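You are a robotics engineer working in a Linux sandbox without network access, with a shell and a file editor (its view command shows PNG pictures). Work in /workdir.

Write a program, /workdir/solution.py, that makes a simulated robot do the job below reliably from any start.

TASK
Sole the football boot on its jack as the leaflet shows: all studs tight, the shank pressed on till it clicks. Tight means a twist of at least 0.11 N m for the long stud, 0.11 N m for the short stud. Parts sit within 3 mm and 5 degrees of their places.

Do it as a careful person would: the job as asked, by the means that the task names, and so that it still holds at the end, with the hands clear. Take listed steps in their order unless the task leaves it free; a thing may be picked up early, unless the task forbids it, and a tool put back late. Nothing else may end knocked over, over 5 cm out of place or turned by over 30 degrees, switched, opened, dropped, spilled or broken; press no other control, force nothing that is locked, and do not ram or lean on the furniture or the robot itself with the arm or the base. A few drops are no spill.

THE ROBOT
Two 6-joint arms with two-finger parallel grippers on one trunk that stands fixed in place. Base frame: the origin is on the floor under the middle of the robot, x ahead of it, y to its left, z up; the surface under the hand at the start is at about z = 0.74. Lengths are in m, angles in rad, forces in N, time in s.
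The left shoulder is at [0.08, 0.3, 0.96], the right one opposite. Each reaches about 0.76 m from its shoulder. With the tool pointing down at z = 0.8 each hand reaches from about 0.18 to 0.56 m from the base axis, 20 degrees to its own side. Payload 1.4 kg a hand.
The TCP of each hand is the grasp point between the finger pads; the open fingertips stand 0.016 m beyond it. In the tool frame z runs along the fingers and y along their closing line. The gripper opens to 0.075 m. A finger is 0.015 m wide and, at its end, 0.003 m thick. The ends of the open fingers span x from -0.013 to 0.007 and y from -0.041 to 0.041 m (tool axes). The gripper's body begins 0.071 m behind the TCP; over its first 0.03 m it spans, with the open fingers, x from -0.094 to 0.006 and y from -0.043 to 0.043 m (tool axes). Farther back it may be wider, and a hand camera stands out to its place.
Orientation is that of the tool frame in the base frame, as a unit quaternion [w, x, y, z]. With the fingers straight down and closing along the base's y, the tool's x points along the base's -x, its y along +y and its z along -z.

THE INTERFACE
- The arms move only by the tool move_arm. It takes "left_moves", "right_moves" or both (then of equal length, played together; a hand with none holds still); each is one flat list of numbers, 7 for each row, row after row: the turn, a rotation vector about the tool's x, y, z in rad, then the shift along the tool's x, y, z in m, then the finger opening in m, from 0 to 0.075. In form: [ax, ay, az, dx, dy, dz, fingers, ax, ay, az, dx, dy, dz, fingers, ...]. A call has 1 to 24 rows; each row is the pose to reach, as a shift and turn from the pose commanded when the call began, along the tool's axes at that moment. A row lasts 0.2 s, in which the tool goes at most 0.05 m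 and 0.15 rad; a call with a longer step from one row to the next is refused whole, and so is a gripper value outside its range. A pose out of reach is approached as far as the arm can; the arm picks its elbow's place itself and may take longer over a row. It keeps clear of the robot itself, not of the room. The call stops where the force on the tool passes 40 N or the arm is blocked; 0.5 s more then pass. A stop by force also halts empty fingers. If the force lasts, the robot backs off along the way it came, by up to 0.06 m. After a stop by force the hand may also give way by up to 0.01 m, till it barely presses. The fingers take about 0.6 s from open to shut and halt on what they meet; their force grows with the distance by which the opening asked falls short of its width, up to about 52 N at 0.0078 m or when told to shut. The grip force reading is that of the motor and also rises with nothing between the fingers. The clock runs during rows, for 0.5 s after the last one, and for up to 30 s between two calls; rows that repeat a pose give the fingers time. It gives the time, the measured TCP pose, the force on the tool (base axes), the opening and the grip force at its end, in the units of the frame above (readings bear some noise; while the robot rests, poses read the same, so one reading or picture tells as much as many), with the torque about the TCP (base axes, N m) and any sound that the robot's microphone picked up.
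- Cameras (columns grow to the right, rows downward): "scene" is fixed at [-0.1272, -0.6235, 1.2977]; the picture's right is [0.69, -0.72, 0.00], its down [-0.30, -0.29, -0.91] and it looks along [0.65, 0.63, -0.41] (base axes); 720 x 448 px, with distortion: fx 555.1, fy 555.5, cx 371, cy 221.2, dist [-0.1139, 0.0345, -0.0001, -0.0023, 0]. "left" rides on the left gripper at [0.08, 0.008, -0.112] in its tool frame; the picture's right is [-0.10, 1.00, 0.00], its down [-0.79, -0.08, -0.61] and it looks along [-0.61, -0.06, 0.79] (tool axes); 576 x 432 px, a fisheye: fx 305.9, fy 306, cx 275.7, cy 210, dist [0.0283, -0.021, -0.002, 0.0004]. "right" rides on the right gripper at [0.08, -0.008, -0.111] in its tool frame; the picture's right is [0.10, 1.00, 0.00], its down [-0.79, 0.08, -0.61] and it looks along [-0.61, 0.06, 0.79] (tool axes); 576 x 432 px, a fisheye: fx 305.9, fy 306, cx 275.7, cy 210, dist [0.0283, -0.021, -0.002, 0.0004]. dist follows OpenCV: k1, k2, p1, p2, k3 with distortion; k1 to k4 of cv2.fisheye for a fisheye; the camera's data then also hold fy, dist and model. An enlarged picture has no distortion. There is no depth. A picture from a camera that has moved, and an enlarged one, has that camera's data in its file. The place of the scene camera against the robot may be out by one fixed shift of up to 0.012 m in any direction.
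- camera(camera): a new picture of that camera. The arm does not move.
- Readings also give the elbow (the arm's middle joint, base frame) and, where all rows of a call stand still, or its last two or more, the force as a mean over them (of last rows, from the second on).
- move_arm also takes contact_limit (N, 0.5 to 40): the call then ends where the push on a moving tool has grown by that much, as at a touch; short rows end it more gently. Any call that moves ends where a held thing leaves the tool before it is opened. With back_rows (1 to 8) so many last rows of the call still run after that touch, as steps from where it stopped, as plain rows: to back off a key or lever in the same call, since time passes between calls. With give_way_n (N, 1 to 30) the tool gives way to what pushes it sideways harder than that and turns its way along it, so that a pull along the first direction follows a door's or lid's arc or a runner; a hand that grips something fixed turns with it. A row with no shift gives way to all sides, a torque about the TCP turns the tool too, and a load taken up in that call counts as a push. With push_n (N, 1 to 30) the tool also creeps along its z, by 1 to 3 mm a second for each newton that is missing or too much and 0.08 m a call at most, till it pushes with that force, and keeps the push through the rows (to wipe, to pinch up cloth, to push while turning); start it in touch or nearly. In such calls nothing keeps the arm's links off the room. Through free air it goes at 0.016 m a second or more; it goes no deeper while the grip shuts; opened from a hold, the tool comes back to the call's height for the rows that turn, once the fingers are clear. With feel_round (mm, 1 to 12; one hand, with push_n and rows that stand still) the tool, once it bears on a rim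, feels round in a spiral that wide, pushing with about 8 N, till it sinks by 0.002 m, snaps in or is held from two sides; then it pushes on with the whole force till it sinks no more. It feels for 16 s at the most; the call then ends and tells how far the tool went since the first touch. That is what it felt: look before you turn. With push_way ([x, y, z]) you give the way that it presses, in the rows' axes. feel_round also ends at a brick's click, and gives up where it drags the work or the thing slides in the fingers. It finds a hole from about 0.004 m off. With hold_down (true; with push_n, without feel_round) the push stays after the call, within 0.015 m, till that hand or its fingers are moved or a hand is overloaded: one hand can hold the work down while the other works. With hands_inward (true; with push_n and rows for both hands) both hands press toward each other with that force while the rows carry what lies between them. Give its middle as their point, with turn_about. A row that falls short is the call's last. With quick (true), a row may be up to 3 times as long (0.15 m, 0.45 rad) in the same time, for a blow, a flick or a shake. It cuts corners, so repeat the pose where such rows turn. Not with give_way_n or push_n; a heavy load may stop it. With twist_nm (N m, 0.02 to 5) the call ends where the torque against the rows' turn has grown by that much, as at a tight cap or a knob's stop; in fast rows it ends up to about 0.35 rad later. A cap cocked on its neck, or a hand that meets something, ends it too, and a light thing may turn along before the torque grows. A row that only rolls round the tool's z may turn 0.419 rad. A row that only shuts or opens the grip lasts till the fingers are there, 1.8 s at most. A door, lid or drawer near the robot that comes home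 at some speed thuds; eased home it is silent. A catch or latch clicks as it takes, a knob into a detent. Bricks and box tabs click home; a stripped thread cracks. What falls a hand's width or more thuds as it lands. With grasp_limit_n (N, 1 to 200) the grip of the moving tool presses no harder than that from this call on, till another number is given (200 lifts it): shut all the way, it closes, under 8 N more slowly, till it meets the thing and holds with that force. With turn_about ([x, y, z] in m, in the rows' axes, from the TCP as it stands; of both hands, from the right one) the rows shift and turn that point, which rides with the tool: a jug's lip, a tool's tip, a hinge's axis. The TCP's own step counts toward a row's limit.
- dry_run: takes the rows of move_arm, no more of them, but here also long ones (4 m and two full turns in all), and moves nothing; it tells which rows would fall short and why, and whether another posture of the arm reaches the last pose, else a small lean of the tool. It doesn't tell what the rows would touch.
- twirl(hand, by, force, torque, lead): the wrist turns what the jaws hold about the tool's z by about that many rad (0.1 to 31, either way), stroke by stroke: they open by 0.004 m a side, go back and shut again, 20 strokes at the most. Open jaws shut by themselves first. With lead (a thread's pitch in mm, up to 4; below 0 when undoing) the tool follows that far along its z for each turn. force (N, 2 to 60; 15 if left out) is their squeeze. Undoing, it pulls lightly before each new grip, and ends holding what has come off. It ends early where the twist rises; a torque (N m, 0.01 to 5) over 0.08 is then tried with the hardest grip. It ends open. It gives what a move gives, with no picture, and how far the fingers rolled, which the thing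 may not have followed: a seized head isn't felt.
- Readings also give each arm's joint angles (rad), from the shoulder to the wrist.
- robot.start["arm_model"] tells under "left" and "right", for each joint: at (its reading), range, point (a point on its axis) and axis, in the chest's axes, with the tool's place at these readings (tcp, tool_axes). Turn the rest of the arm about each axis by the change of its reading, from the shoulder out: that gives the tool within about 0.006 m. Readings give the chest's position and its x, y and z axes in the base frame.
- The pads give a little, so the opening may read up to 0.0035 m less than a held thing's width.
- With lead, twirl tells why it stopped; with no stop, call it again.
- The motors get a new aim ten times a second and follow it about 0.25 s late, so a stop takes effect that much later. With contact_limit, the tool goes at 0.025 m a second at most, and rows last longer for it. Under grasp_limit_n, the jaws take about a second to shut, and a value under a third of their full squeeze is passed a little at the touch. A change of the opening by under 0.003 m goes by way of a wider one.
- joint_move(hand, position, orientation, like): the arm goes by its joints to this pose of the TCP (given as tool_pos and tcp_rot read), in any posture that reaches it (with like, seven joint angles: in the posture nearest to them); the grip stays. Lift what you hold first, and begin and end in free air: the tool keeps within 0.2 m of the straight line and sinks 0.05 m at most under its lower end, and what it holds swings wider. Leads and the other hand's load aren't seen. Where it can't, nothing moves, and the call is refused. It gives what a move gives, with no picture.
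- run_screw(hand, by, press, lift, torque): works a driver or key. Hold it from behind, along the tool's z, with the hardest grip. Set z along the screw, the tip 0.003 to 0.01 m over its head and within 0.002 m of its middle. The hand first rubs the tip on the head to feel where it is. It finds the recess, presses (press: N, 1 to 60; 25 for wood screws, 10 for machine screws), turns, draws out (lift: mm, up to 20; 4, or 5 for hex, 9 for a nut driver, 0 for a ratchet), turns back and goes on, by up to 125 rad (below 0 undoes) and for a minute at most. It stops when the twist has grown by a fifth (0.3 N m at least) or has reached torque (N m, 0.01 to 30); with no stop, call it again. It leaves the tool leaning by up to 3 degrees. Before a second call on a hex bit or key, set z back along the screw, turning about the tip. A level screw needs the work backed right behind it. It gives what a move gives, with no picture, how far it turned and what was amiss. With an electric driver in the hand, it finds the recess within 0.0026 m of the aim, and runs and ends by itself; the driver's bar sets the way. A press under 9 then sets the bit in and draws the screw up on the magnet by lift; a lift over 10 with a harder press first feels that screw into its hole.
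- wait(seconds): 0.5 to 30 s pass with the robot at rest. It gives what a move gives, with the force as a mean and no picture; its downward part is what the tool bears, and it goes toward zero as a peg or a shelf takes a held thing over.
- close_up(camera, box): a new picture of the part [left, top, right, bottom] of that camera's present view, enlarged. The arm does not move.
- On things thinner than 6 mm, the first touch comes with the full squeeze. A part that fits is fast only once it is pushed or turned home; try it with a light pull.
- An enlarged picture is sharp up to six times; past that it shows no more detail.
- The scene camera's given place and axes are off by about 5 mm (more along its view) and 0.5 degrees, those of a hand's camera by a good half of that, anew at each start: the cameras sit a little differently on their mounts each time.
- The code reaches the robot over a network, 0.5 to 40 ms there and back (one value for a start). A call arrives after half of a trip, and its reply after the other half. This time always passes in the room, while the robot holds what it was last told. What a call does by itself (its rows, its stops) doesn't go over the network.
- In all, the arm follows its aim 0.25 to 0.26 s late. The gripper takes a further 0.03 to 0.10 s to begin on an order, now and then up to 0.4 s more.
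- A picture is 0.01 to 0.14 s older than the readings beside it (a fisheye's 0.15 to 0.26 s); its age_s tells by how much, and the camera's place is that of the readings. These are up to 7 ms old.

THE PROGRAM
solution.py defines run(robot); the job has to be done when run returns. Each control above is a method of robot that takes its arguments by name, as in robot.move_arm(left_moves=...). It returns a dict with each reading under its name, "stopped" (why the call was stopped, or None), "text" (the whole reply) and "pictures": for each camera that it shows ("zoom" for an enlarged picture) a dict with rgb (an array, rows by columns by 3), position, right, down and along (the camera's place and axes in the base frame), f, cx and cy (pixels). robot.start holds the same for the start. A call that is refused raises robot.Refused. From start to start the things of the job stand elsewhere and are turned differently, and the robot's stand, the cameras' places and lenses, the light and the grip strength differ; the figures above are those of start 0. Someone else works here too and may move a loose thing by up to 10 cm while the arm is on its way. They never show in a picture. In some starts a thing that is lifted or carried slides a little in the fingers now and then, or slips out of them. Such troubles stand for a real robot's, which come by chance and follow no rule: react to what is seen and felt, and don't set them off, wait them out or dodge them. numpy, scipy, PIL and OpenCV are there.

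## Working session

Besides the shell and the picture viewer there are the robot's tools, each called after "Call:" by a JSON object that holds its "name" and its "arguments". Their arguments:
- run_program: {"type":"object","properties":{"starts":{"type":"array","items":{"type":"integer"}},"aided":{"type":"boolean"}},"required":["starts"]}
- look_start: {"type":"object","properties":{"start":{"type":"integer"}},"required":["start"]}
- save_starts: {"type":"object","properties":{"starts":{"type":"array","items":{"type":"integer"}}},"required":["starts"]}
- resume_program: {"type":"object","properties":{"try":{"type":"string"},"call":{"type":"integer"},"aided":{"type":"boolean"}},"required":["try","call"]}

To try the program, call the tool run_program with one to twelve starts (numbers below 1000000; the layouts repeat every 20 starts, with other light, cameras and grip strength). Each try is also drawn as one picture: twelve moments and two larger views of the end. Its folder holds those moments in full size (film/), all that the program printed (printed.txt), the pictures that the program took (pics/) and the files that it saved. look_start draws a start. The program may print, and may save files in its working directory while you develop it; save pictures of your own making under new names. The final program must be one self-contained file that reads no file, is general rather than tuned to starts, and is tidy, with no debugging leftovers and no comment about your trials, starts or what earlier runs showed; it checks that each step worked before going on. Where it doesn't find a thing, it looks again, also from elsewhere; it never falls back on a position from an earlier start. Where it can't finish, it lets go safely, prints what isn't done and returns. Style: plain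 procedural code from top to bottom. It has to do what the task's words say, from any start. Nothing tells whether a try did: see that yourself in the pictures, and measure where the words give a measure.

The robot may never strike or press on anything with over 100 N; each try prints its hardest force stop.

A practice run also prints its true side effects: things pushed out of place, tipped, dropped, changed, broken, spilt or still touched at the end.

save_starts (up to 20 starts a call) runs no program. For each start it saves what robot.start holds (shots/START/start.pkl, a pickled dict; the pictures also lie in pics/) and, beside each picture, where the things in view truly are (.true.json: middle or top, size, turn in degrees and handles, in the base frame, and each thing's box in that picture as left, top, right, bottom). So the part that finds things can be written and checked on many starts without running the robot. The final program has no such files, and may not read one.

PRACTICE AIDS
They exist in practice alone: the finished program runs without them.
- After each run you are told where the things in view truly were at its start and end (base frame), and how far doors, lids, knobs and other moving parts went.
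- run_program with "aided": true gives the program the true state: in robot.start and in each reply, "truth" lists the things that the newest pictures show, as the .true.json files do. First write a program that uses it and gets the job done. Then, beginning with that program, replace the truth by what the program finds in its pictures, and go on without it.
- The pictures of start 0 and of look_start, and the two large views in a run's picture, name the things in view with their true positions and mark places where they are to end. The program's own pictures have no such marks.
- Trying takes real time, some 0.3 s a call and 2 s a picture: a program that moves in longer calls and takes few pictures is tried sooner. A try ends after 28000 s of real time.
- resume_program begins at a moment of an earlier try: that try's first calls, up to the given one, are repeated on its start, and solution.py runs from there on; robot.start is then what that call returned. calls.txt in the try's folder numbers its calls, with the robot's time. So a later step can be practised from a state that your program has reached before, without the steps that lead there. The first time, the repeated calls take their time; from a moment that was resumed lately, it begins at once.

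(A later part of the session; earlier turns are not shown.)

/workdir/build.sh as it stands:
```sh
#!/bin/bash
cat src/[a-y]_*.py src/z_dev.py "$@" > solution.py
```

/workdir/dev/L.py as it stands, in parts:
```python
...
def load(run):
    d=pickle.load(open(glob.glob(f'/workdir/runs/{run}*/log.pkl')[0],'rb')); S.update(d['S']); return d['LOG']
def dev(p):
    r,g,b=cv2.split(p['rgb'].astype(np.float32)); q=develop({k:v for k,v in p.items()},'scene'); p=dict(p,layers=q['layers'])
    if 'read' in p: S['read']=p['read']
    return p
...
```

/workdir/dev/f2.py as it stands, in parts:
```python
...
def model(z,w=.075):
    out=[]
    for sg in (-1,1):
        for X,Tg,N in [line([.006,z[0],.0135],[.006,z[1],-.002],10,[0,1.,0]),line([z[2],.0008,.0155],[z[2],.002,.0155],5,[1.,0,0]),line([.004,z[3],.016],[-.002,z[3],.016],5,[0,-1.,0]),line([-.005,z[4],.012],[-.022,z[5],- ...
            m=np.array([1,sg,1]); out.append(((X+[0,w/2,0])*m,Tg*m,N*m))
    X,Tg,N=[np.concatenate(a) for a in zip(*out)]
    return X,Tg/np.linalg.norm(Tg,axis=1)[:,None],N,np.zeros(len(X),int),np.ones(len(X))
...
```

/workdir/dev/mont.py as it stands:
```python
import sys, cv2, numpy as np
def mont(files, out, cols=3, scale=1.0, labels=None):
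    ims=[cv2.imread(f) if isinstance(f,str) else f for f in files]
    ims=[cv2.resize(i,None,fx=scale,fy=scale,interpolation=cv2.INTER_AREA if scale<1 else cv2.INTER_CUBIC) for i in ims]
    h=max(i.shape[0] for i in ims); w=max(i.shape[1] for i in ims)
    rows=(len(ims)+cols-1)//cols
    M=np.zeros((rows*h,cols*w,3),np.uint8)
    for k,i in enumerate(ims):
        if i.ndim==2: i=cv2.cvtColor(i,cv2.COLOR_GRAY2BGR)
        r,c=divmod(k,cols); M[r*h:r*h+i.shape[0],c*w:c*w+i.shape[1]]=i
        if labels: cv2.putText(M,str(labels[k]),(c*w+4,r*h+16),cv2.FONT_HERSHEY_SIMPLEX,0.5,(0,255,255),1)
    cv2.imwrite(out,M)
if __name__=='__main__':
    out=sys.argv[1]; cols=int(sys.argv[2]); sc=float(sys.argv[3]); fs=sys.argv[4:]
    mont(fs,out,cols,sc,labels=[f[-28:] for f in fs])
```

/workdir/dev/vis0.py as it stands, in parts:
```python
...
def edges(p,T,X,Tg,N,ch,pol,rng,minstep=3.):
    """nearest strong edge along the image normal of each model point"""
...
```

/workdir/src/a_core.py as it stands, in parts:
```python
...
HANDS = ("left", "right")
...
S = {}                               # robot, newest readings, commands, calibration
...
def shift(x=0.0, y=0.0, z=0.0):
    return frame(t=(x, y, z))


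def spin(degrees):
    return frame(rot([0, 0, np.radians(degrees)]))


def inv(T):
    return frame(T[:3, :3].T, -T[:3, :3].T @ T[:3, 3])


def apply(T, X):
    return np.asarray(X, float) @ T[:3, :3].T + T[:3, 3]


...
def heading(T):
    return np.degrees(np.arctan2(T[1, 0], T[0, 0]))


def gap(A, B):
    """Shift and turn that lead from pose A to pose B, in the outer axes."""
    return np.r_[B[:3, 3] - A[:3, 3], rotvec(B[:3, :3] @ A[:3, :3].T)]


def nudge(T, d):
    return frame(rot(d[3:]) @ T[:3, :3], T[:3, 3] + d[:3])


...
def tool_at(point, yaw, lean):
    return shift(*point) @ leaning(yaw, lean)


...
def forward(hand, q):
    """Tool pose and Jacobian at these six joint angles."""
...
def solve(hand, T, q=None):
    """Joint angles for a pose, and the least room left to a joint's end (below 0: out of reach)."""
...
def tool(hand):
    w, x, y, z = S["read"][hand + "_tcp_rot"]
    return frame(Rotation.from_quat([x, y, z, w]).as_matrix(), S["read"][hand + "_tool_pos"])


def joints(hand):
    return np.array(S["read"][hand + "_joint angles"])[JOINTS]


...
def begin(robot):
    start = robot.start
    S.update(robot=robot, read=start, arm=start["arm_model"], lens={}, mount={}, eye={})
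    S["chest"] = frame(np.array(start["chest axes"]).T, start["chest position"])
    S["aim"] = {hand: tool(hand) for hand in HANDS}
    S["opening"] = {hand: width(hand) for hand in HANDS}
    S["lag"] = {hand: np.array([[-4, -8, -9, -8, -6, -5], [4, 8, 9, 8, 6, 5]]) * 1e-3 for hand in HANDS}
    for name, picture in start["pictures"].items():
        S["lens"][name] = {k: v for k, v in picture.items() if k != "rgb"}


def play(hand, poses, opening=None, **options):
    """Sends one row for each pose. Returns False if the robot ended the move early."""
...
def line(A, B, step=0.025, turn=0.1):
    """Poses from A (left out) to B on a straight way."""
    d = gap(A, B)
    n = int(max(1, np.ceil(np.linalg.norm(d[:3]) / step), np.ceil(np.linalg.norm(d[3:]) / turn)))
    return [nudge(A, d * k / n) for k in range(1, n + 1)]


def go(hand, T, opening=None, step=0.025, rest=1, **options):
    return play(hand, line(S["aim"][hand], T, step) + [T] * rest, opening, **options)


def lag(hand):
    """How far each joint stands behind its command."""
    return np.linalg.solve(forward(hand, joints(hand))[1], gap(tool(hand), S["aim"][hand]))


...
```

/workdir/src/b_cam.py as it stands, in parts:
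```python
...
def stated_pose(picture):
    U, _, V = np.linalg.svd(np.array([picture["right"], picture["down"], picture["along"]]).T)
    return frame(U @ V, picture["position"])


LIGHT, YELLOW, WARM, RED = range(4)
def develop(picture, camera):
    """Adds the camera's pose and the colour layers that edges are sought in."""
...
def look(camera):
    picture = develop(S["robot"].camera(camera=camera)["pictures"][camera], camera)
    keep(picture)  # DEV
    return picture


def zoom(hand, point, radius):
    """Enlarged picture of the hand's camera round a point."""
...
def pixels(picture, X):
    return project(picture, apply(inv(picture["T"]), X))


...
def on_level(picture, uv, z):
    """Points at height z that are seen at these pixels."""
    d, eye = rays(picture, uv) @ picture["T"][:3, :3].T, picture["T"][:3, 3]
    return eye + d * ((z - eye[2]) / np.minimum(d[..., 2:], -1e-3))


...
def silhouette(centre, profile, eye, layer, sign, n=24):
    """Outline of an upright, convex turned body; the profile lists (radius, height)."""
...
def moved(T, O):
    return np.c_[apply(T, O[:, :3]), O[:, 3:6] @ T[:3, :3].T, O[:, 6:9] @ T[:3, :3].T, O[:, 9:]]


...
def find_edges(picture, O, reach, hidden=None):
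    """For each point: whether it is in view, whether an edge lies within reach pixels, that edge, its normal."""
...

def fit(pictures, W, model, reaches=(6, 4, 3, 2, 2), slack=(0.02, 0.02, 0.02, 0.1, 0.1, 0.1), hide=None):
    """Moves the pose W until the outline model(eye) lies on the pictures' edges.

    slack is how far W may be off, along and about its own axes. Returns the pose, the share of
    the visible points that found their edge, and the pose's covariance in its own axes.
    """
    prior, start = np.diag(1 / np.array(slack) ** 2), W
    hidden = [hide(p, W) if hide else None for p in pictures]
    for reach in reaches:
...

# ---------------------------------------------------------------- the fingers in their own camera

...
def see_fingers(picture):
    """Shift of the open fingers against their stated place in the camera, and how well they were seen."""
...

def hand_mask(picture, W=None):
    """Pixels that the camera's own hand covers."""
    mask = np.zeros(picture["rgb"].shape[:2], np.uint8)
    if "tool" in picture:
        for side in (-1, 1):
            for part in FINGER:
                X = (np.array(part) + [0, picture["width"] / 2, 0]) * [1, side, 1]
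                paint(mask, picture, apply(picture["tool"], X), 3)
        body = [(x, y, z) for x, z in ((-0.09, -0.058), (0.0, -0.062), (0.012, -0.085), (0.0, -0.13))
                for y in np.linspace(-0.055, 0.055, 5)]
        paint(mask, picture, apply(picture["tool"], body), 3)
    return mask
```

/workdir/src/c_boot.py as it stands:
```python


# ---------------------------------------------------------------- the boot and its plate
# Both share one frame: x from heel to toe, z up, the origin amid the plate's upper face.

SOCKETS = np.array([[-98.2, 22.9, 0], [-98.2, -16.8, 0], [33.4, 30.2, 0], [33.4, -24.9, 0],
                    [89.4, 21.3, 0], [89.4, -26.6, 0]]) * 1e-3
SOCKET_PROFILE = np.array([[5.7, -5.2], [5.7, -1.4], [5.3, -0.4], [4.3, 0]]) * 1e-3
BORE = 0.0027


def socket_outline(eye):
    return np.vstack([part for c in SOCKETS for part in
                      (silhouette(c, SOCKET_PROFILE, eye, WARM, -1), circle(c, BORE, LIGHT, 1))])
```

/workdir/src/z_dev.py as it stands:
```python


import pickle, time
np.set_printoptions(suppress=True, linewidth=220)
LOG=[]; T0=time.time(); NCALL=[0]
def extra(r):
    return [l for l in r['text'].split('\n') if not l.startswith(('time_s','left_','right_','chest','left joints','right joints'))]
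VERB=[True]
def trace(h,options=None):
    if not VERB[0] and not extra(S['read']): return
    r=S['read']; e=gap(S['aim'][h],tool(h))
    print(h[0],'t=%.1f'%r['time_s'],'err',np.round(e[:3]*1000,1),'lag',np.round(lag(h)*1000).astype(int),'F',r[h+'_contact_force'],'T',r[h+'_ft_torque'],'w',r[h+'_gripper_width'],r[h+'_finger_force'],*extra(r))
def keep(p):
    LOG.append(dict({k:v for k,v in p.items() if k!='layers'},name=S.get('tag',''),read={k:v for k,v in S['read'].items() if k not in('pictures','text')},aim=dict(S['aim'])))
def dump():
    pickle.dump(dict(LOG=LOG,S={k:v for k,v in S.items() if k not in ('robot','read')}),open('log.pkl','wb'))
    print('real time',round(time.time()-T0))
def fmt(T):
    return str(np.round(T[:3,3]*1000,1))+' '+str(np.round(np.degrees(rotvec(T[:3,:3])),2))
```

View /workdir/dev/m1.png

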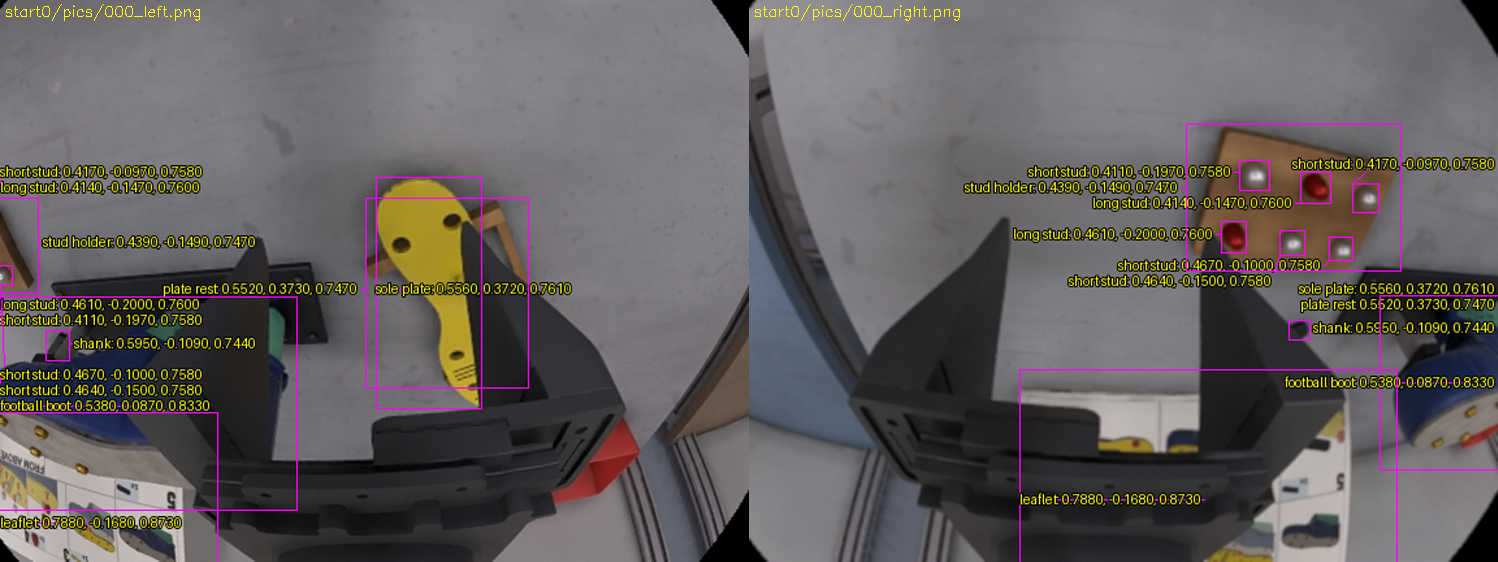

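```bash
cd /workdir && cat shots/0/pics/000_scene.true.json | head -c 3000; echo; ls runs/002_start8/pics runs/003_start0/pics runs/005_start0/pics | head -150 | tr '\n' ' '
```

```text
{"time_s": 0.0, "things": [{"name": "sole plate", "centre": [0.556, 0.372, 0.761], "size": [0.28, 0.092, 0.014], "yaw": 24.0, "tilt": 0, "foot_top_z": [0.754, 0.767], "box": [224, 202, 280, 249]}, {"name": "long stud", "centre": [0.414, -0.147, 0.76], "size": [0.018, 0.018, 0.025], "yaw": -93.0, "tilt": 0, "foot_top_z": [0.748, 0.773], "box": [383, 332, 394, 346]}, {"name": "long stud", "centre": [0.461, -0.2, 0.76], "size": [0.018, 0.018, 0.025], "yaw": -93.0, "tilt": 0, "foot_top_z": [0.748, 0.773], "box": [427, 331, 438, 346]}, {"name": "short stud", "centre": [0.417, -0.097, 0.758], "size": [0.018, 0.018, 0.021], "yaw": -93.0, "tilt": 0, "foot_top_z": [0.748, 0.769], "box": [361, 320, 372, 333]}, {"name": "short stud", "centre": [0.411, -0.197, 0.758], "size": [0.018, 0.018, 0.021], "yaw": -93.0, "tilt": 0, "foot_top_z": [0.748, 0.769], "box": [406, 347, 417, 360]}, {"name": "short stud", "centre": [0.467, -0.1, 0.758], "size": [0.018, 0.018, 0.021], "yaw": -93.0, "tilt": 0, "foot_top_z": [0.748, 0.769], "box": [383, 309, 393, 320]}, {"name": "short stud", "centre": [0.464, -0.15, 0.758], "size": [0.018, 0.018, 0.021], "yaw": -93.0, "tilt": 0, "foot_top_z": [0.748, 0.769], "box": [404, 321, 415, 333]}, {"name": "shank", "centre": [0.595, -0.109, 0.744], "size": [0.07, 0.022, 0.008], "yaw": -58.0, "tilt": 0, "foot_top_z": [0.74, 0.748], "box": [418, 290, 457, 302]}, {"name": "stud holder", "centre": [0.439, -0.149, 0.747], "size": [0.15, 0.1, 0.014], "yaw": -93.0, "tilt": 0, "foot_top_z": [0.74, 0.754], "box": [346, 307, 454, 378]}, {"name": "plate rest", "centre": [0.552, 0.373, 0.747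], "size": [0.172, 0.11, 0.014], "yaw": 24.0, "tilt": 0, "foot_top_z": [0.74, 0.754], "box": [222, 208, 267, 248]}, {"name": "football boot", "centre": [0.538, 0.087, 0.833], "size": [0.28, 0.103, 0.15], "yaw": -90.0, "tilt": 0, "foot_top_z": [0.758, 0.908], "box": [342, 195, 399, 262]}, {"name": "leaflet", "centre": [0.788, -0.168, 0.873], "size": [0.42, 0.193, 0.265], "yaw": -91.0, "tilt": 0, "foot_top_z": [0.74, 1.005], "box": [409, 134, 656, 332]}]}
runs/002_start8/pics: 000_left.json 000_left.png 000_right.json 000_right.png 000_scene.json 000_scene.png 001_zoom.json 001_zoom.png 002_zoom.json 002_zoom.png 003_zoom.json 003_zoom.png 004_zoom.json 004_zoom.png 005_zoom.json 005_zoom.png  runs/003_start0/pics: 000_left.json 000_left.png 000_right.json 000_right.png 000_scene.json 000_scene.png 003_left.json 003_left.png 004_zoom.json 004_zoom.png 008_left.json 008_left.png 009_left.json 009_left.png 010_zoom.json 010_zoom.png 012_right.json 012_right.png 013_zoom.json 013_zoom.png 014_zoom.json 014_zoom.png 016_right.json 016_right.png 019_right.json 019_right.png 020_zoom.json 020_zoom.png 021_left.json 021_left.png  runs/005_start0/pics: 000_left.json 000_left.png 000_right.json 000_right.png 000_scene.json 000_scene.png 002_left.json 002_left.png 003_zoom.json 003_zoom.png 004_zoom.json 004_zoom.png 006_left.json 006_left.png 007_zoom.json 007_zoom.png 008_zoom.json 008_zoom.png 010_left.json 010_left.png 011_zoom.json 011_zoom.png 012_zoom.json 012_zoom.png 016_left.json 016_left.png 017_zoom.json 017_zoom.png 018_zoom.json 018_zoom.png 020_left.json 020_left.png 021_zoom.json 021_zoom.png 022_zoom.json 022_zoom.png 025_left.json 025_left.png 026_zoom.json 026_zoom.png 027_zoom.json 027_zoom.png 029_left.json 029_left.png 030_zoom.json 030_zoom.png 031_zoom.json 031_zoom.png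 034_left.json 034_left.png 035_zoom.json 035_zoom.png 036_zoom.json 036_zoom.png 041_right.json 041_right.png 042_zoom.json 042_zoom.png 043_zoom.json 043_zoom.png 045_right.json 045_right.png 046_zoom.json 046_zoom.png 047_zoom.json 047_zoom.png 049_right.json 049_right.png 050_zoom.json 050_zoom.png 051_zoom.json 051_zoom.png 054_right.json 054_right.png 055_zoom.json 055_zoom.png 056_zoom.json 056_zoom.png 059_left.json 059_left.png 060_zoom.json 060_zoom.png 063_right.json 063_right.png 064_zoom.json 064_zoom.png 065_zoom.json 065_zoom.png 067_zoom.json 067_zoom.png 
```

```bash
cd /workdir && python3 dev/mont.py dev/m1.png 3 0.9 runs/002_start8/pics/001_zoom.png runs/003_start0/pics/013_zoom.png runs/003_start0/pics/020_zoom.png runs/005_start0/pics/016_left.png runs/005_start0/pics/007_zoom.png runs/005_start0/pics/017_zoom.png
```

```text
(no output)
```

View /workdir/dev/m1.png

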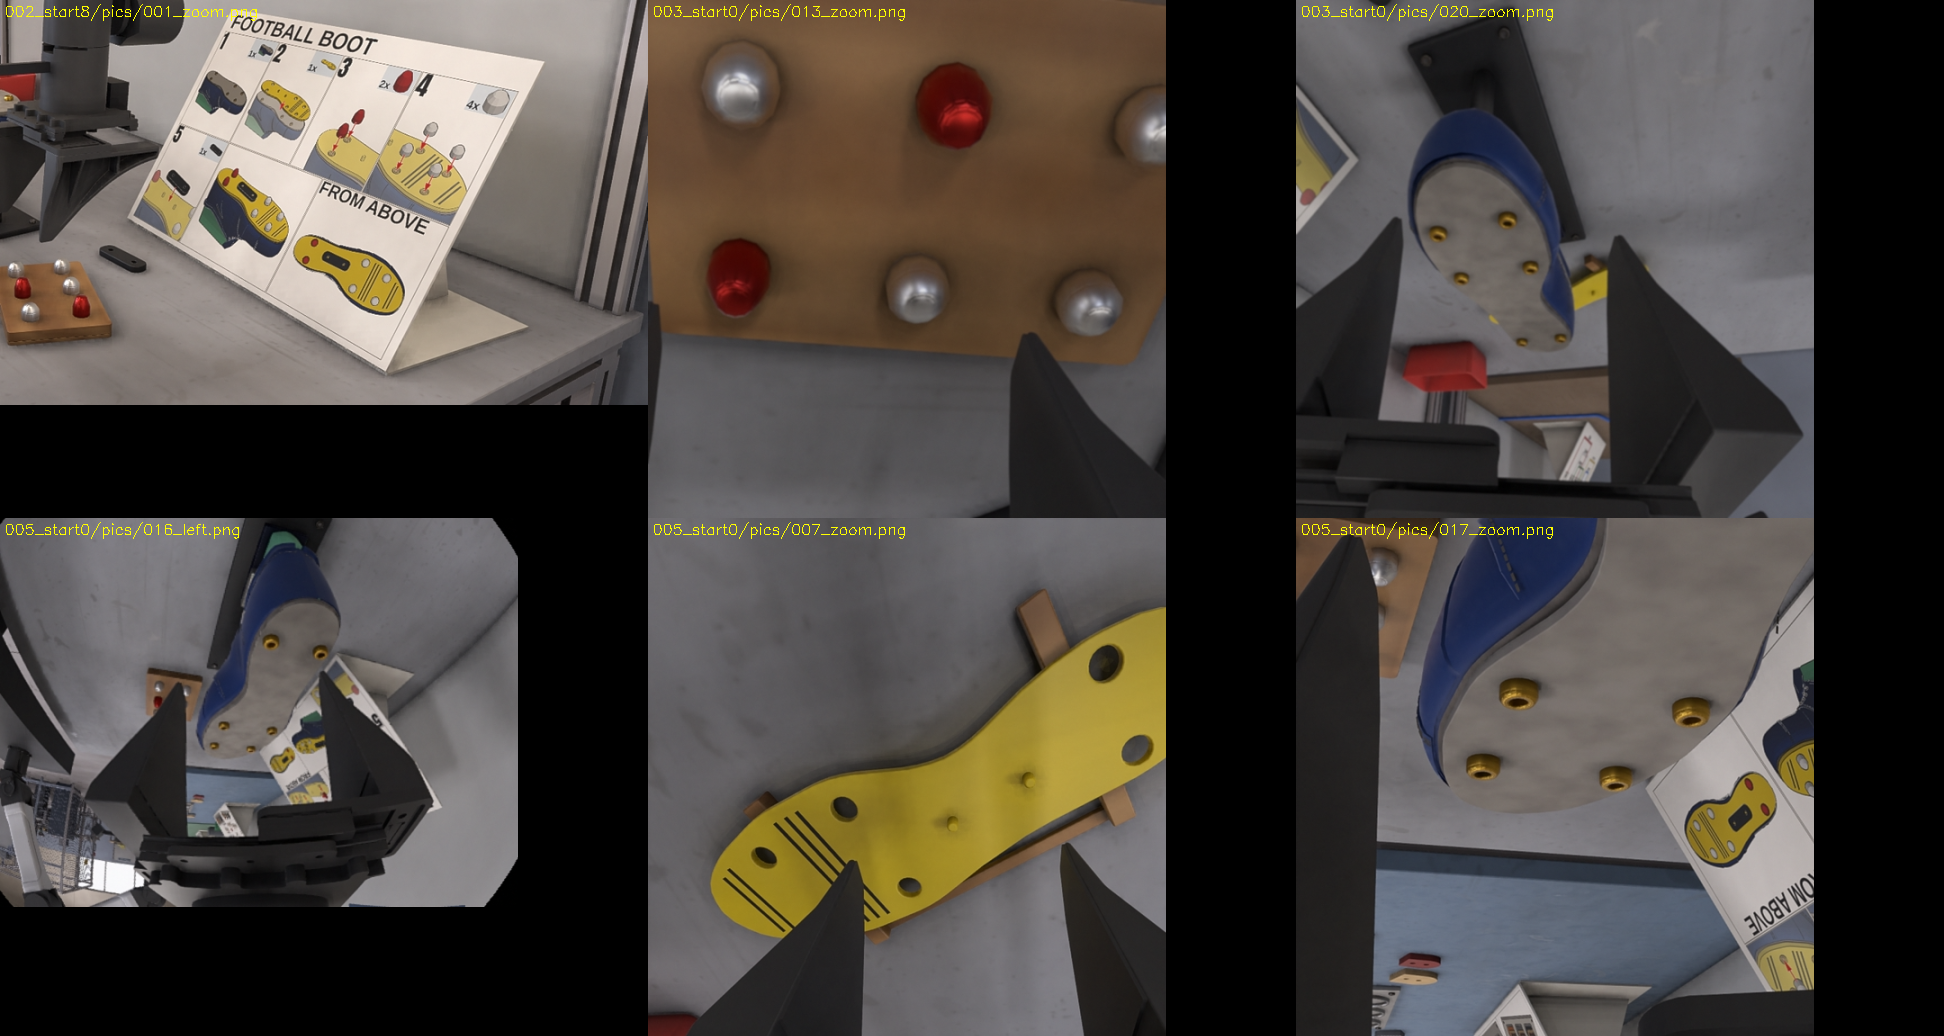

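```bash
cd /workdir && python3 - <<'EOF'
import re
s=open('src/b_cam.py').read()
old=s[s.index('def fit(pictures'):s.index('# ---------------------------------------------------------------- the fingers in their own camera')]
new='''def adjust(found, W, start, slack, tolerance):
    """Least-squares pose from (picture, points, pixels, normals); tolerance is in fisheye pixels."""
    prior = np.diag(1 / np.array(slack) ** 2)
    for _ in range(4):
        rows, misses = [], []
        for picture, X, edge, n in found:
            scale = np.sqrt(picture["f"] / 300)
            at = pixels(picture, apply(W, X))
            g = np.stack([((pixels(picture, apply(W, X + e)) - at) * n).sum(1) * 1e5 for e in np.eye(3) * 1e-5], 1)
            rows.append(np.c_[g, np.cross(X, g)] / scale)
            misses.append(((edge - at) * n).sum(1) / scale)
        A, miss = np.vstack(rows), np.concatenate(misses)
        weighted = A.T / (1 + (miss / tolerance) ** 2)
        H = weighted @ A + prior
        W = W @ nudge(np.eye(4), np.linalg.solve(H, weighted @ miss - prior @ gap(np.eye(4), inv(start) @ W)))
    return W, miss, np.linalg.inv(H)


FREE = (0.02, 0.02, 0.02, 0.1, 0.1, 0.1)


def fit(pictures, W, model, reaches=(6, 4, 3, 2, 2), slack=FREE, hide=None):
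    """Moves the pose W until the outline model(eye) lies on the pictures' edges.

    slack is how far W may be off, along and about its own axes. Returns the pose, the share of
    the visible points that found their edge, and the pose's covariance in its own axes.
    """
    start = W
    hidden = [hide(p) if hide else None for p in pictures]
    for reach in reaches:
        found, seen = [], 0
        for picture, mask in zip(pictures, hidden):
            O = model(apply(inv(W), picture["T"][:3, 3]))
            in_view, ok, edge, n = find_edges(picture, moved(W, O), np.ceil(reach * np.sqrt(picture["f"] / 300)), mask)
            found.append((picture, O[ok, :3], edge[ok], n[ok]))
            seen += in_view.sum()
        W, miss, spread = adjust(found, W, start, slack, 0.25 * reach)
    return W, (np.abs(miss) < 1).sum() / max(seen, 12), spread


def fit_points(picture, W, X, uv, slack=FREE):
    """Moves the pose W until its points X are seen at the pixels uv."""
    found = [(picture, X, uv, np.tile(n, (len(X), 1))) for n in np.eye(2)]
    return adjust(found, W, W, slack, 20)[0]


def match_pattern(points, pattern, within):
    """Pairs (pattern index, point index) of the best match of a flat pattern among points."""
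    p, m = points[:, 0] + 1j * points[:, 1], pattern[:, 0] + 1j * pattern[:, 1]
    (i, j), (a, b) = np.nonzero(~np.eye(len(p), dtype=bool)), np.triu_indices(len(m), 1)
    factor = (p[j] - p[i])[:, None] / (m[b] - m[a])
    pair, side = np.nonzero(np.abs(np.abs(factor) - 1) < 0.15)
    if not len(pair):
        return np.zeros((2, 0), int)
    placed = p[i[pair], None] + factor[pair, side, None] * (m - m[a[side], None])
    distance = np.abs(placed[:, :, None] - p)
    best = distance[np.minimum(distance.min(2), within).sum(1).argmin()]
    near = np.nonzero(best.min(1) < within)[0]
    return np.array([near, best.argmin(1)[near]])


'''
s=s.replace(old,new).replace('def hand_mask(picture, W=None):','def hand_mask(picture):')
s+='''

def calibrate(hand):
    """Finds where the hand's camera truly sits against the open fingers."""
    picture = look(hand)
    S["lens"][hand]["size"] = picture["rgb"].shape[1::-1]
    S["mount"][hand] = S["eye"][hand] = inv(tool(hand)) @ stated_pose(picture)
    offset, share = see_fingers(develop(picture, hand))
    print("fingers", offset * 1000, share)  # DEV
    S["eye"][hand] = shift(*-offset) @ S["mount"][hand]
    return share > 0.7
'''
open('src/b_cam.py','w').write(s)

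s=open('src/a_core.py').read()
s=s[:s.index('def lag(hand)')].replace('''    S["lag"] = {hand: np.array([[-4, -8, -9, -8, -6, -5], [4, 8, 9, 8, 6, 5]]) * 1e-3 for hand in HANDS}\n''','')
s+='''def pause(seconds=0.5):
    S["read"] = S["robot"].wait(seconds=seconds)


SLACK = np.array([0.016, 0.022, 0.024, 0.022, 0.022, 0.022])     # rad: what takes up a joint's friction and play


def run_up(hand, T, rise=0.012):
    """The step back from T after which every joint arrives turning as it would on the way further down."""
    J = forward(hand, solve(hand, T, joints(hand))[0])[1]
    down = np.linalg.solve(J, [0, 0, -rise, 0, 0, 0])
    return -J @ (np.sign(down) * np.maximum(np.abs(down), SLACK))


def come_down(hand, T, back, opening=None):
    """Comes to the command T by way of the step back, so that the joints' friction always acts alike."""
    A = nudge(T, back)
    return play(hand, line(S["aim"][hand], A) + [A] + line(A, T, 0.004, 0.02) + [T], opening)


def corrected(hand, T):
    """The command that brings the reading to T, if the arm trails it as it does now."""
    return nudge(T, gap(tool(hand), S["aim"][hand]))
'''
open('src/a_core.py','w').write(s)

s=open('src/c_boot.py').read()
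s+='''

def find_sockets(picture, level):
    """Pose of the bare boot from its brass sockets, or None."""
    r, warm = picture["rgb"][..., 0], picture["layers"][WARM]
    count, _, stats, centres = cv2.connectedComponentsWithStats(((warm > 20) & (warm > 0.35 * r)).astype(np.uint8))
    points = on_level(picture, centres, level)
    size = 0.0114 * picture["f"] / np.linalg.norm(points - picture["T"][:3, 3], axis=1)
    extent = stats[:, 2:4].max(1) / size
    good = np.nonzero((extent > 0.6) & (extent < 1.8) & (stats[:, 4] > 0.15 * size ** 2) & (size > 6))[0][:30]
    which, blob = match_pattern(points[good], SOCKETS, 0.008)
    if len(which) < 5:
        return None
    X, Y = SOCKETS[which], points[good[blob]]
    turn = np.angle(np.vdot((X - X.mean(0)) @ [1, 1j, 0], (Y - Y.mean(0)) @ [1, 1j, 0]), deg=True)
    W = shift(*Y.mean(0)) @ spin(turn) @ shift(*-X.mean(0))
    W = fit_points(picture, W, X - [0, 0, 0.002], centres[good[blob]])
    W, share, _ = fit([picture], W, socket_outline, (3, 2, 2), hide=hand_mask)
    return W if share > 0.6 else None
'''
open('src/c_boot.py','w').write(s)

s=open('src/z_dev.py').read()
s=s.replace("def trace(h","def lag(hand):\n    return np.linalg.solve(forward(hand, joints(hand))[1], gap(tool(hand), S['aim'][hand]))\ndef trace(h")
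s+='''def ypr(T):
    return '%s yaw %.1f tilt %s'%(np.round(T[:3,3]*1000,1),heading(T),np.round(np.degrees(T[:2,2]),1))
class Counting:
    def __init__(s,r,n=0): s.r=r; s.start=r.start; s.Refused=r.Refused; NCALL[0]=n
    def __getattr__(s,k):
        f=getattr(s.r,k)
        def g(**a):
            NCALL[0]+=1
            return f(**a)
        return g
def checkpoint(name):
    d={k:v for k,v in S.items() if k not in ('robot','read')}
    d['read']={k:v for k,v in S['read'].items() if k!='pictures'}; d['ncall']=NCALL[0]
    pickle.dump(d,open('cp_%s.pkl'%name,'wb')); print('== checkpoint',name,'call',NCALL[0],'t',S['read']['time_s'],'real',round(time.time()-T0))
def restore(robot,run,name):
    import glob
    S.update(pickle.load(open(glob.glob('/workdir/runs/%s*/cp_%s.pkl'%(run,name))[0],'rb'))); S['robot']=Counting(robot,S['ncall'])
def truth(name):
    return [t for t in S['read'].get('truth',[]) if t['name']==name]
'''
open('src/z_dev.py','w').write(s)
EOF
cat > dev/a2.py <<'EOF'
exec(open('/workdir/dev/L.py').read())
LOG=load('006')
for i,p in enumerate(LOG):
    if p['name'] not in('err','touch'): continue
    p=dev(p); t=time.time(); W=find_sockets(p,0.9); print(i,None if W is None else ypr(W),round(time.time()-t,2))
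EOF
python3 dev/a2.py; head -20 runs/006_start0/calls.txt
```

```text
6 [539.   84.2 910.4] yaw -89.1 tilt [-1.2 -0.7] 0.03
7 [538.5  83.9 911. ] yaw -89.2 tilt [-1.4 -0.7] 0.03
8 [539.6  86.4 910.4] yaw -89.0 tilt [-1.2 -0.6] 0.03
9 [538.7  84.1 910.4] yaw -89.2 tilt [-1.2 -0.6] 0.03
10 [539.6  86.2 911.1] yaw -89.0 tilt [-1.3 -0.6] 0.03
11 [539.4  85.1 910.9] yaw -89.0 tilt [-1.4 -0.6] 0.03
12 [538.7  84.3 910.9] yaw -89.1 tilt [-1.4 -0.7] 0.03
13 [538.6  84.2 910.7] yaw -89.1 tilt [-1.2 -0.7] 0.03
14 [539.3  85.9 911.1] yaw -88.8 tilt [-1.2 -0.7] 0.03
15 [538.9  85.  910.6] yaw -89.3 tilt [-1.4 -0.9] 0.03
16 None 0.0
17 [540.8  87.1 909.7] yaw -89.0 tilt [-1.2 -1. ] 0.03
18 [540.9  86.9 909.1] yaw -89.1 tilt [-0.8 -0.8] 0.03
19 None 0.0
20 None 0.0
21 [538.6  84.1 912.6] yaw -89.2 tilt [-1.5 -1. ] 0.03
22 [538.9  85.7 912.8] yaw -88.8 tilt [-1.3 -0.8] 0.02
23 [538.5  85.8 911.9] yaw -88.7 tilt [-1.1 -0.7] 0.02
24 [538.1  84.5 911.4] yaw -88.8 tilt [-1.2 -0.6] 0.03
25 None 0.0
26 [539.4  85.6 910.2] yaw -88.7 tilt [-1.2 -0.8] 0.03
27 [539.2  85.4 910. ] yaw -88.8 tilt [-1.3 -0.8] 0.03
28 [539.1  85.3 910. ] yaw -88.8 tilt [-1.2 -0.7] 0.03
29 [539.4  85.4 910. ] yaw -88.8 tilt [-1.2 -0.8] 0.03
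30 [539.2  85.4 910.1] yaw -88.8 tilt [-1.4 -0.7] 0.03
31 [539.4  85.5 909.9] yaw -88.8 tilt [-1.2 -0.8] 0.03
32 [542.1  85.1 909.8] yaw -88.7 tilt [-0.2 -0.8] 0.03
33 [543.4  84.7 909.8] yaw -88.4 tilt [ 0.4 -0.8] 0.03
34 [543.4  84.8 909.7] yaw -88.5 tilt [ 0.6 -0.8] 0.02
35 [544.1  84.9 909.7] yaw -88.6 tilt [ 0.4 -0.7] 0.03
36 [544.1  84.8 909.6] yaw -88.6 tilt [ 0.4 -0.7] 0.03
37 [543.4  85.  909.5] yaw -88.5 tilt [ 0.4 -0.7] 0.03
38 [543.8  84.6 909.1] yaw -88.6 tilt [ 0.5 -0.7] 0.03
39 [543.7  84.7 908.9] yaw -88.5 tilt [ 0.7 -0.7] 0.03
40 [539.1  85.2 909.8] yaw -88.6 tilt [-1.2 -0.7] 0.03
1 1.1 s wait
2 1.1 s camera
3 2.1 s wait
4 2.1 s camera
5 4.3 s move_arm
6 5.8 s move_arm
7 5.8 s camera
8 7.3 s move_arm
9 7.3 s camera
10 8.8 s move_arm
11 8.8 s camera
12 10.6 s move_arm
13 10.6 s camera
14 13.1 s move_arm
15 13.1 s camera
16 14.0 s move_arm
17 14.9 s move_arm
18 14.9 s camera
19 15.8 s move_arm
20 16.8 s move_arm
```

```bash
cd /workdir && cat > dev/e4.py <<'EOF'
CORNER=np.array([0.006,0,0.0157])
def corner_at(P,yaw,lean): return tool_at(P,yaw,lean)@shift(*-CORNER)
LONG=np.array([(9,0),(9,4),(8.3,9),(7,14),(5,17.5),(2.5,19)])*1e-3
def see_red(hand,P):
    p=zoom(hand,P+[0,0,.008],.025)
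    m=(p['layers'][RED]>0.55*p['rgb'][...,0])&(p['layers'][RED]>20)
    n,_,st,c=cv2.connectedComponentsWithStats(m.astype(np.uint8))
    k=1+st[1:,4].argmax()
    Q=on_level(p,c[k],P[2]+.008)-[0,0,.008]
    W,sh,cov=fit([p],shift(*Q),lambda eye:silhouette(np.zeros(3),LONG,eye,RED,-1,40),slack=(.02,.02,.003,1e-5,1e-5,1e-5),hide=hand_mask)
    print('red',np.round(Q*1000,1),ypr(W),sh,np.round(np.sqrt(np.diag(cov))[:3]*1000,2))
    return W[:3,3]
def run(robot):
    robot=Counting(robot); begin(robot); pause()
    for h in HANDS: calibrate(h)
    P=np.array([.414,-.147,.754]); yaw=23; lean=40
    S['tag']='holder'
    go('right',corner_at(P+[-.02,-.01,.10],yaw,25)); look('right'); zoom('right',np.array([.439,-.149,.754]),.1)
    go('right',corner_at(P+[0,0,.04],yaw,lean)); look('right'); zoom('right',np.array([.439,-.149,.754]),.1); P=see_red('right',P)
    T=corner_at(P+[0,0,.012],yaw,lean); back=run_up('right',T); print('back',back*1000)
    come_down('right',T,back,0.036)
    for k in range(3):
        P=see_red('right',P)
        T=corner_at(P+[0,0,.012],yaw,lean); print('miss',np.round(gap(T,tool('right'))*1000,1))
        come_down('right',corrected('right',T),back)
    T=corner_at(P+[0,0,.002],yaw,lean)
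    go('right',corrected('right',T),step=.003); print('miss',np.round(gap(T,tool('right'))*1000,1))
    P=see_red('right',P); print('in tool',apply(inv(tool('right')),P)*1000)
    checkpoint('beforegrip')
    play('right',[S['aim']['right']]*2,0.0)
    P=see_red('right',P); held=apply(inv(tool('right')),P); print('in tool',held*1000)
    go('right',shift(z=.03)@S['aim']['right'],step=.005)
    S['tag']='held'
    zoom('right',apply(tool('right'),held),.02); look('right'); zoom('right',np.array([.414,-.147,.754]),.02)
    checkpoint('held')
    go('right',corner_at((.44,-.05,.84),45,lean))
    go('left',tool_at((.40,.2,.9),-40,30))
    go('left',tool_at((.40,.08,.86),-70,45))
    zoom('left',apply(tool('right'),held),.02); zoom('right',apply(tool('right'),held),.02); look('scene')
    go('left',tool_at((.40,.25,.9),-20,20))
    go('right',corner_at((.42,-.08,.96),45,lean))
    go('right',corner_at((.49,-.03,.96),45,lean))
    S['tag']='boot'
    p=look('right'); W=find_sockets(p,.905); print(W is None or ypr(W))
    checkpoint('boot')
    dump()
EOF
./build.sh dev/e4.py
```

```text
(no output)
```

Call:
{"name": "run_program", "arguments": {"starts": [0]}}

```text
start 0: the program ran to its end; ended at 31 s after 35 calls; force stops 0; side effects: fb stud0 is still touched; picture: runs/007_start0/film.png
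truly, at the start (base frame, m): sole plate middle [0.556, 0.372, 0.761], turned 24.0 degrees; long stud middle [0.414, -0.147, 0.76], turned -93.0 degrees; long stud middle [0.461, -0.2, 0.76], turned -93.0 degrees; short stud middle [0.417, -0.097, 0.758], turned -93.0 degrees; short stud middle [0.411, -0.197, 0.758], turned -93.0 degrees; short stud middle [0.467, -0.1, 0.758], turned -93.0 degrees; short stud middle [0.464, -0.15, 0.758], turned -93.0 degrees; shank middle [0.595, -0.109, 0.744], turned -58.0 degrees; stud holder middle [0.439, -0.149, 0.747], turned -93.0 degrees; plate rest middle [0.552, 0.373, 0.747], turned 24.0 degrees; football boot middle [0.538, 0.087, 0.833], turned -90.0 degrees; leaflet middle [0.788, -0.168, 0.873], turned -91.0 degrees
truly, at the end (base frame, m): sole plate middle [0.556, 0.372, 0.761], turned 24.0 degrees; long stud middle [0.48, -0.034, 0.973], turned -70.0 degrees; long stud middle [0.461, -0.199, 0.76], turned -93.0 degrees; short stud middle [0.415, -0.097, 0.758], turned -93.0 degrees; short stud middle [0.411, -0.197, 0.758], turned -92.0 degrees; short stud middle [0.465, -0.1, 0.758], turned -93.0 degrees; short stud middle [0.463, -0.15, 0.758], turned -92.0 degrees; shank middle [0.595, -0.109, 0.744], turned -58.0 degrees; football boot middle [0.538, 0.087, 0.833], turned -90.0 degrees; plate rest middle [0.552, 0.373, 0.747], turned 24.0 degrees; stud holder middle [0.438, -0.149, 0.747], turned -92.0 degrees; leaflet middle [0.788, -0.168, 0.873], turned -91.0 degrees
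0.07, -0.01] w 0.075 0.0
red [ 402.4 -158.5  754. ] [ 417.2 -151.6  745.1] yaw -0.0 tilt [-0. -0.] 0.65 [0.64 0.27 0.45]
back [  6.7468758    4.38074834  16.65278264 -21.5420239  -29.0394057   18.71186509]
r t=6.9 err [1.1 1.1 2.1] lag [-5  5  0  2 -6  6] F [-2.1, 0.3, 1.7] T [-0.04, 0.05, -0.03] w 0.0361 0.0
red [ 414.7 -153.1  745.1] [ 423.8 -148.6  742.4] yaw -0.0 tilt [ 0. -0.] 0.725 [0.57 0.29 0.26]
miss [-5.4 -1.9  4.9 -4.8 -9.6  5.4]
r t=9.1 err [1.8 1.3 2.2] lag [-5  3  6 -5 -8  5] F [0.7, 0.7, 0.1] T [-0.04, 0.02, 0.0] w 0.0361 0.1
red [ 422.7 -148.7  742.4] [ 423.8 -148.1  742.8] yaw -0.0 tilt [-0. -0.] 0.75 [0.51 0.26 0.23]
miss [ 0.6 -0.3 -0.4 -2.4  1.8 -1.3]
r t=11.2 err [0.7 1.1 1.4] lag [-5  3  5 -7 -6  4] F [-1.3, 0.0, 1.2] T [-0.04, 0.04, -0.01] w 0.0361 0.1
red [ 417.8 -151.5  742.8] [ 422.3 -149.4  741.8] yaw 0.0 tilt [-0.  0.] 0.675 [0.59 0.32 0.29]
miss [0.5 1.1 0.2 0.9 4.4 0.1]
r t=13.4 err [0.4 0.5 2.2] lag [-3  7  1 -6 -4  4] F [-0.1, -0.1, 1.2] T [-0.03, 0.01, -0.02] w 0.0361 0.1
r t=14.9 err [2.8 1.1 4.8] lag [-1 12  0  4 -3  2] F [-1.4, 0.2, 2.4] T [-0.02, 0.0, -0.01] w 0.0361 0.0
miss [  2.4   0.6   2.7   7.3 -11.   -3.2]
red [ 425.5 -146.9  741.8] [ 423.3 -148.1  743.4] yaw 0.0 tilt [-0. -0.] 0.725 [0.55 0.28 0.21]
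in tool [ 9.03463558  1.07975186 17.31642171]
== checkpoint beforegrip call 19 t 14.9 real 36
r t=16.1 err [3.1 1.4 4.5] lag [-2 10 -1  8 -4  1] F [-0.5, 0.2, 1.5] T [-0.1, -0.02, -0.01] w 0.0158 51.4
red [ 421.8 -150.3  743.4] [ 427.1 -147.5  742.7] yaw -0.0 tilt [ 0. -0.] 0.6571428571428571 [0.64 0.32 0.25]
in tool [ 6.7483868  -0.01219043 19.8107418 ]
r t=18.2 err [-2.2 -0.8 -3.3] lag [ 0 -7 -7  9  1  0] F [-0.3, -0.4, -0.9] T [0.03, 0.0, 0.04] w 0.0158 52.1
== checkpoint held call 25 t 18.2 real 49
r t=20.0 err [-0.7 -2.5  1.4] lag [  2  12 -14   7  -6  -6] F [-2.5, -1.7, 0.2] T [0.01, -0.07, 0.01] w 0.0158 51.8
l t=22.6 err [ 0.8  2.3 -0.9] lag [ 5 -5  4 -4 -5  0] F [1.0, 0.4, 0.3] T [0.0, 0.02, 0.03] w 0.075 0.0
l t=24.5 err [-0.9  2.8  0.6] lag [ 4  8 -5 -6 -4 -6] F [-0.3, 1.2, 0.9] T [0.02, 0.05, -0.01] w 0.075 0.1
l t=27.3 err [-0.8 -1.2  1. ] lag [-3  7 -4  2  2  4] F [-1.6, 0.5, 0.2] T [-0.02, -0.04, -0.03] w 0.075 0.0
r t=29.2 err [-1.6  0.2 -3.3] lag [ -5   0 -11   7  -7  -6] F [-0.2, 0.5, -1.4] T [0.07, -0.02, -0.03] w 0.0158 52.1
r t=30.7 err [-0.9 -1.8  0.2] lag [  3   9 -12   5   2   3] F [-2.7, -1.0, -1.4] T [0.01, 0.0, 0.03] w 0.0158 51.4
True
== checkpoint boot call 35 t 30.7 real 76
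real time 76
```

```bash
cd /workdir && head -8 runs/007_start0/printed.txt; ls runs/007_start0 runs/007_start0/pics/*.png | tr '\n' ' '; python3 dev/mont.py dev/m1.png 4 0.8 $(ls runs/007_start0/pics/0*.png | grep -v 000_ | tail -16)
```

```text
fingers [-1.07206154  0.95590419 -1.24001024] 0.9
fingers [-1.98185303 -0.21821916  0.36170279] 1.0
r t=3.3 err [-0.3 -0.1 -0.9] lag [ 0 -3  2 -2  1  1] F [0.3, 0.5, -0.1] T [-0.02, 0.05, 0.06] w 0.075 0.0
r t=4.7 err [1.5 0.4 2.6] lag [ 1  6  3 -3  1  0] F [1.2, -0.3, 1.0] T [0.02, 0.07, -0.01] w 0.075 0.0
red [ 402.4 -158.5  754. ] [ 417.2 -151.6  745.1] yaw -0.0 tilt [-0. -0.] 0.65 [0.64 0.27 0.45]
back [  6.7468758    4.38074834  16.65278264 -21.5420239  -29.0394057   18.71186509]
r t=6.9 err [1.1 1.1 2.1] lag [-5  5  0  2 -6  6] F [-2.1, 0.3, 1.7] T [-0.04, 0.05, -0.03] w 0.0361 0.0
red [ 414.7 -153.1  745.1] [ 423.8 -148.6  742.4] yaw -0.0 tilt [ 0. -0.] 0.725 [0.57 0.29 0.26]
runs/007_start0/pics/000_left.png runs/007_start0/pics/000_right.png runs/007_start0/pics/000_scene.png runs/007_start0/pics/002_left.png runs/007_start0/pics/003_right.png runs/007_start0/pics/005_right.png runs/007_start0/pics/006_zoom.png runs/007_start0/pics/008_right.png runs/007_start0/pics/009_zoom.png runs/007_start0/pics/010_zoom.png runs/007_start0/pics/013_zoom.png runs/007_start0/pics/015_zoom.png runs/007_start0/pics/017_zoom.png runs/007_start0/pics/021_zoom.png runs/007_start0/pics/023_zoom.png runs/007_start0/pics/025_zoom.png runs/007_start0/pics/026_right.png runs/007_start0/pics/027_zoom.png runs/007_start0/pics/032_zoom.png runs/007_start0/pics/033_zoom.png runs/007_start0/pics/034_scene.png runs/007_start0/pics/039_right.png  runs/007_start0: calls.txt cp_beforegrip.pkl cp_boot.pkl cp_held.pkl film film.png log.pkl pics printed.txt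 solution.py 
```

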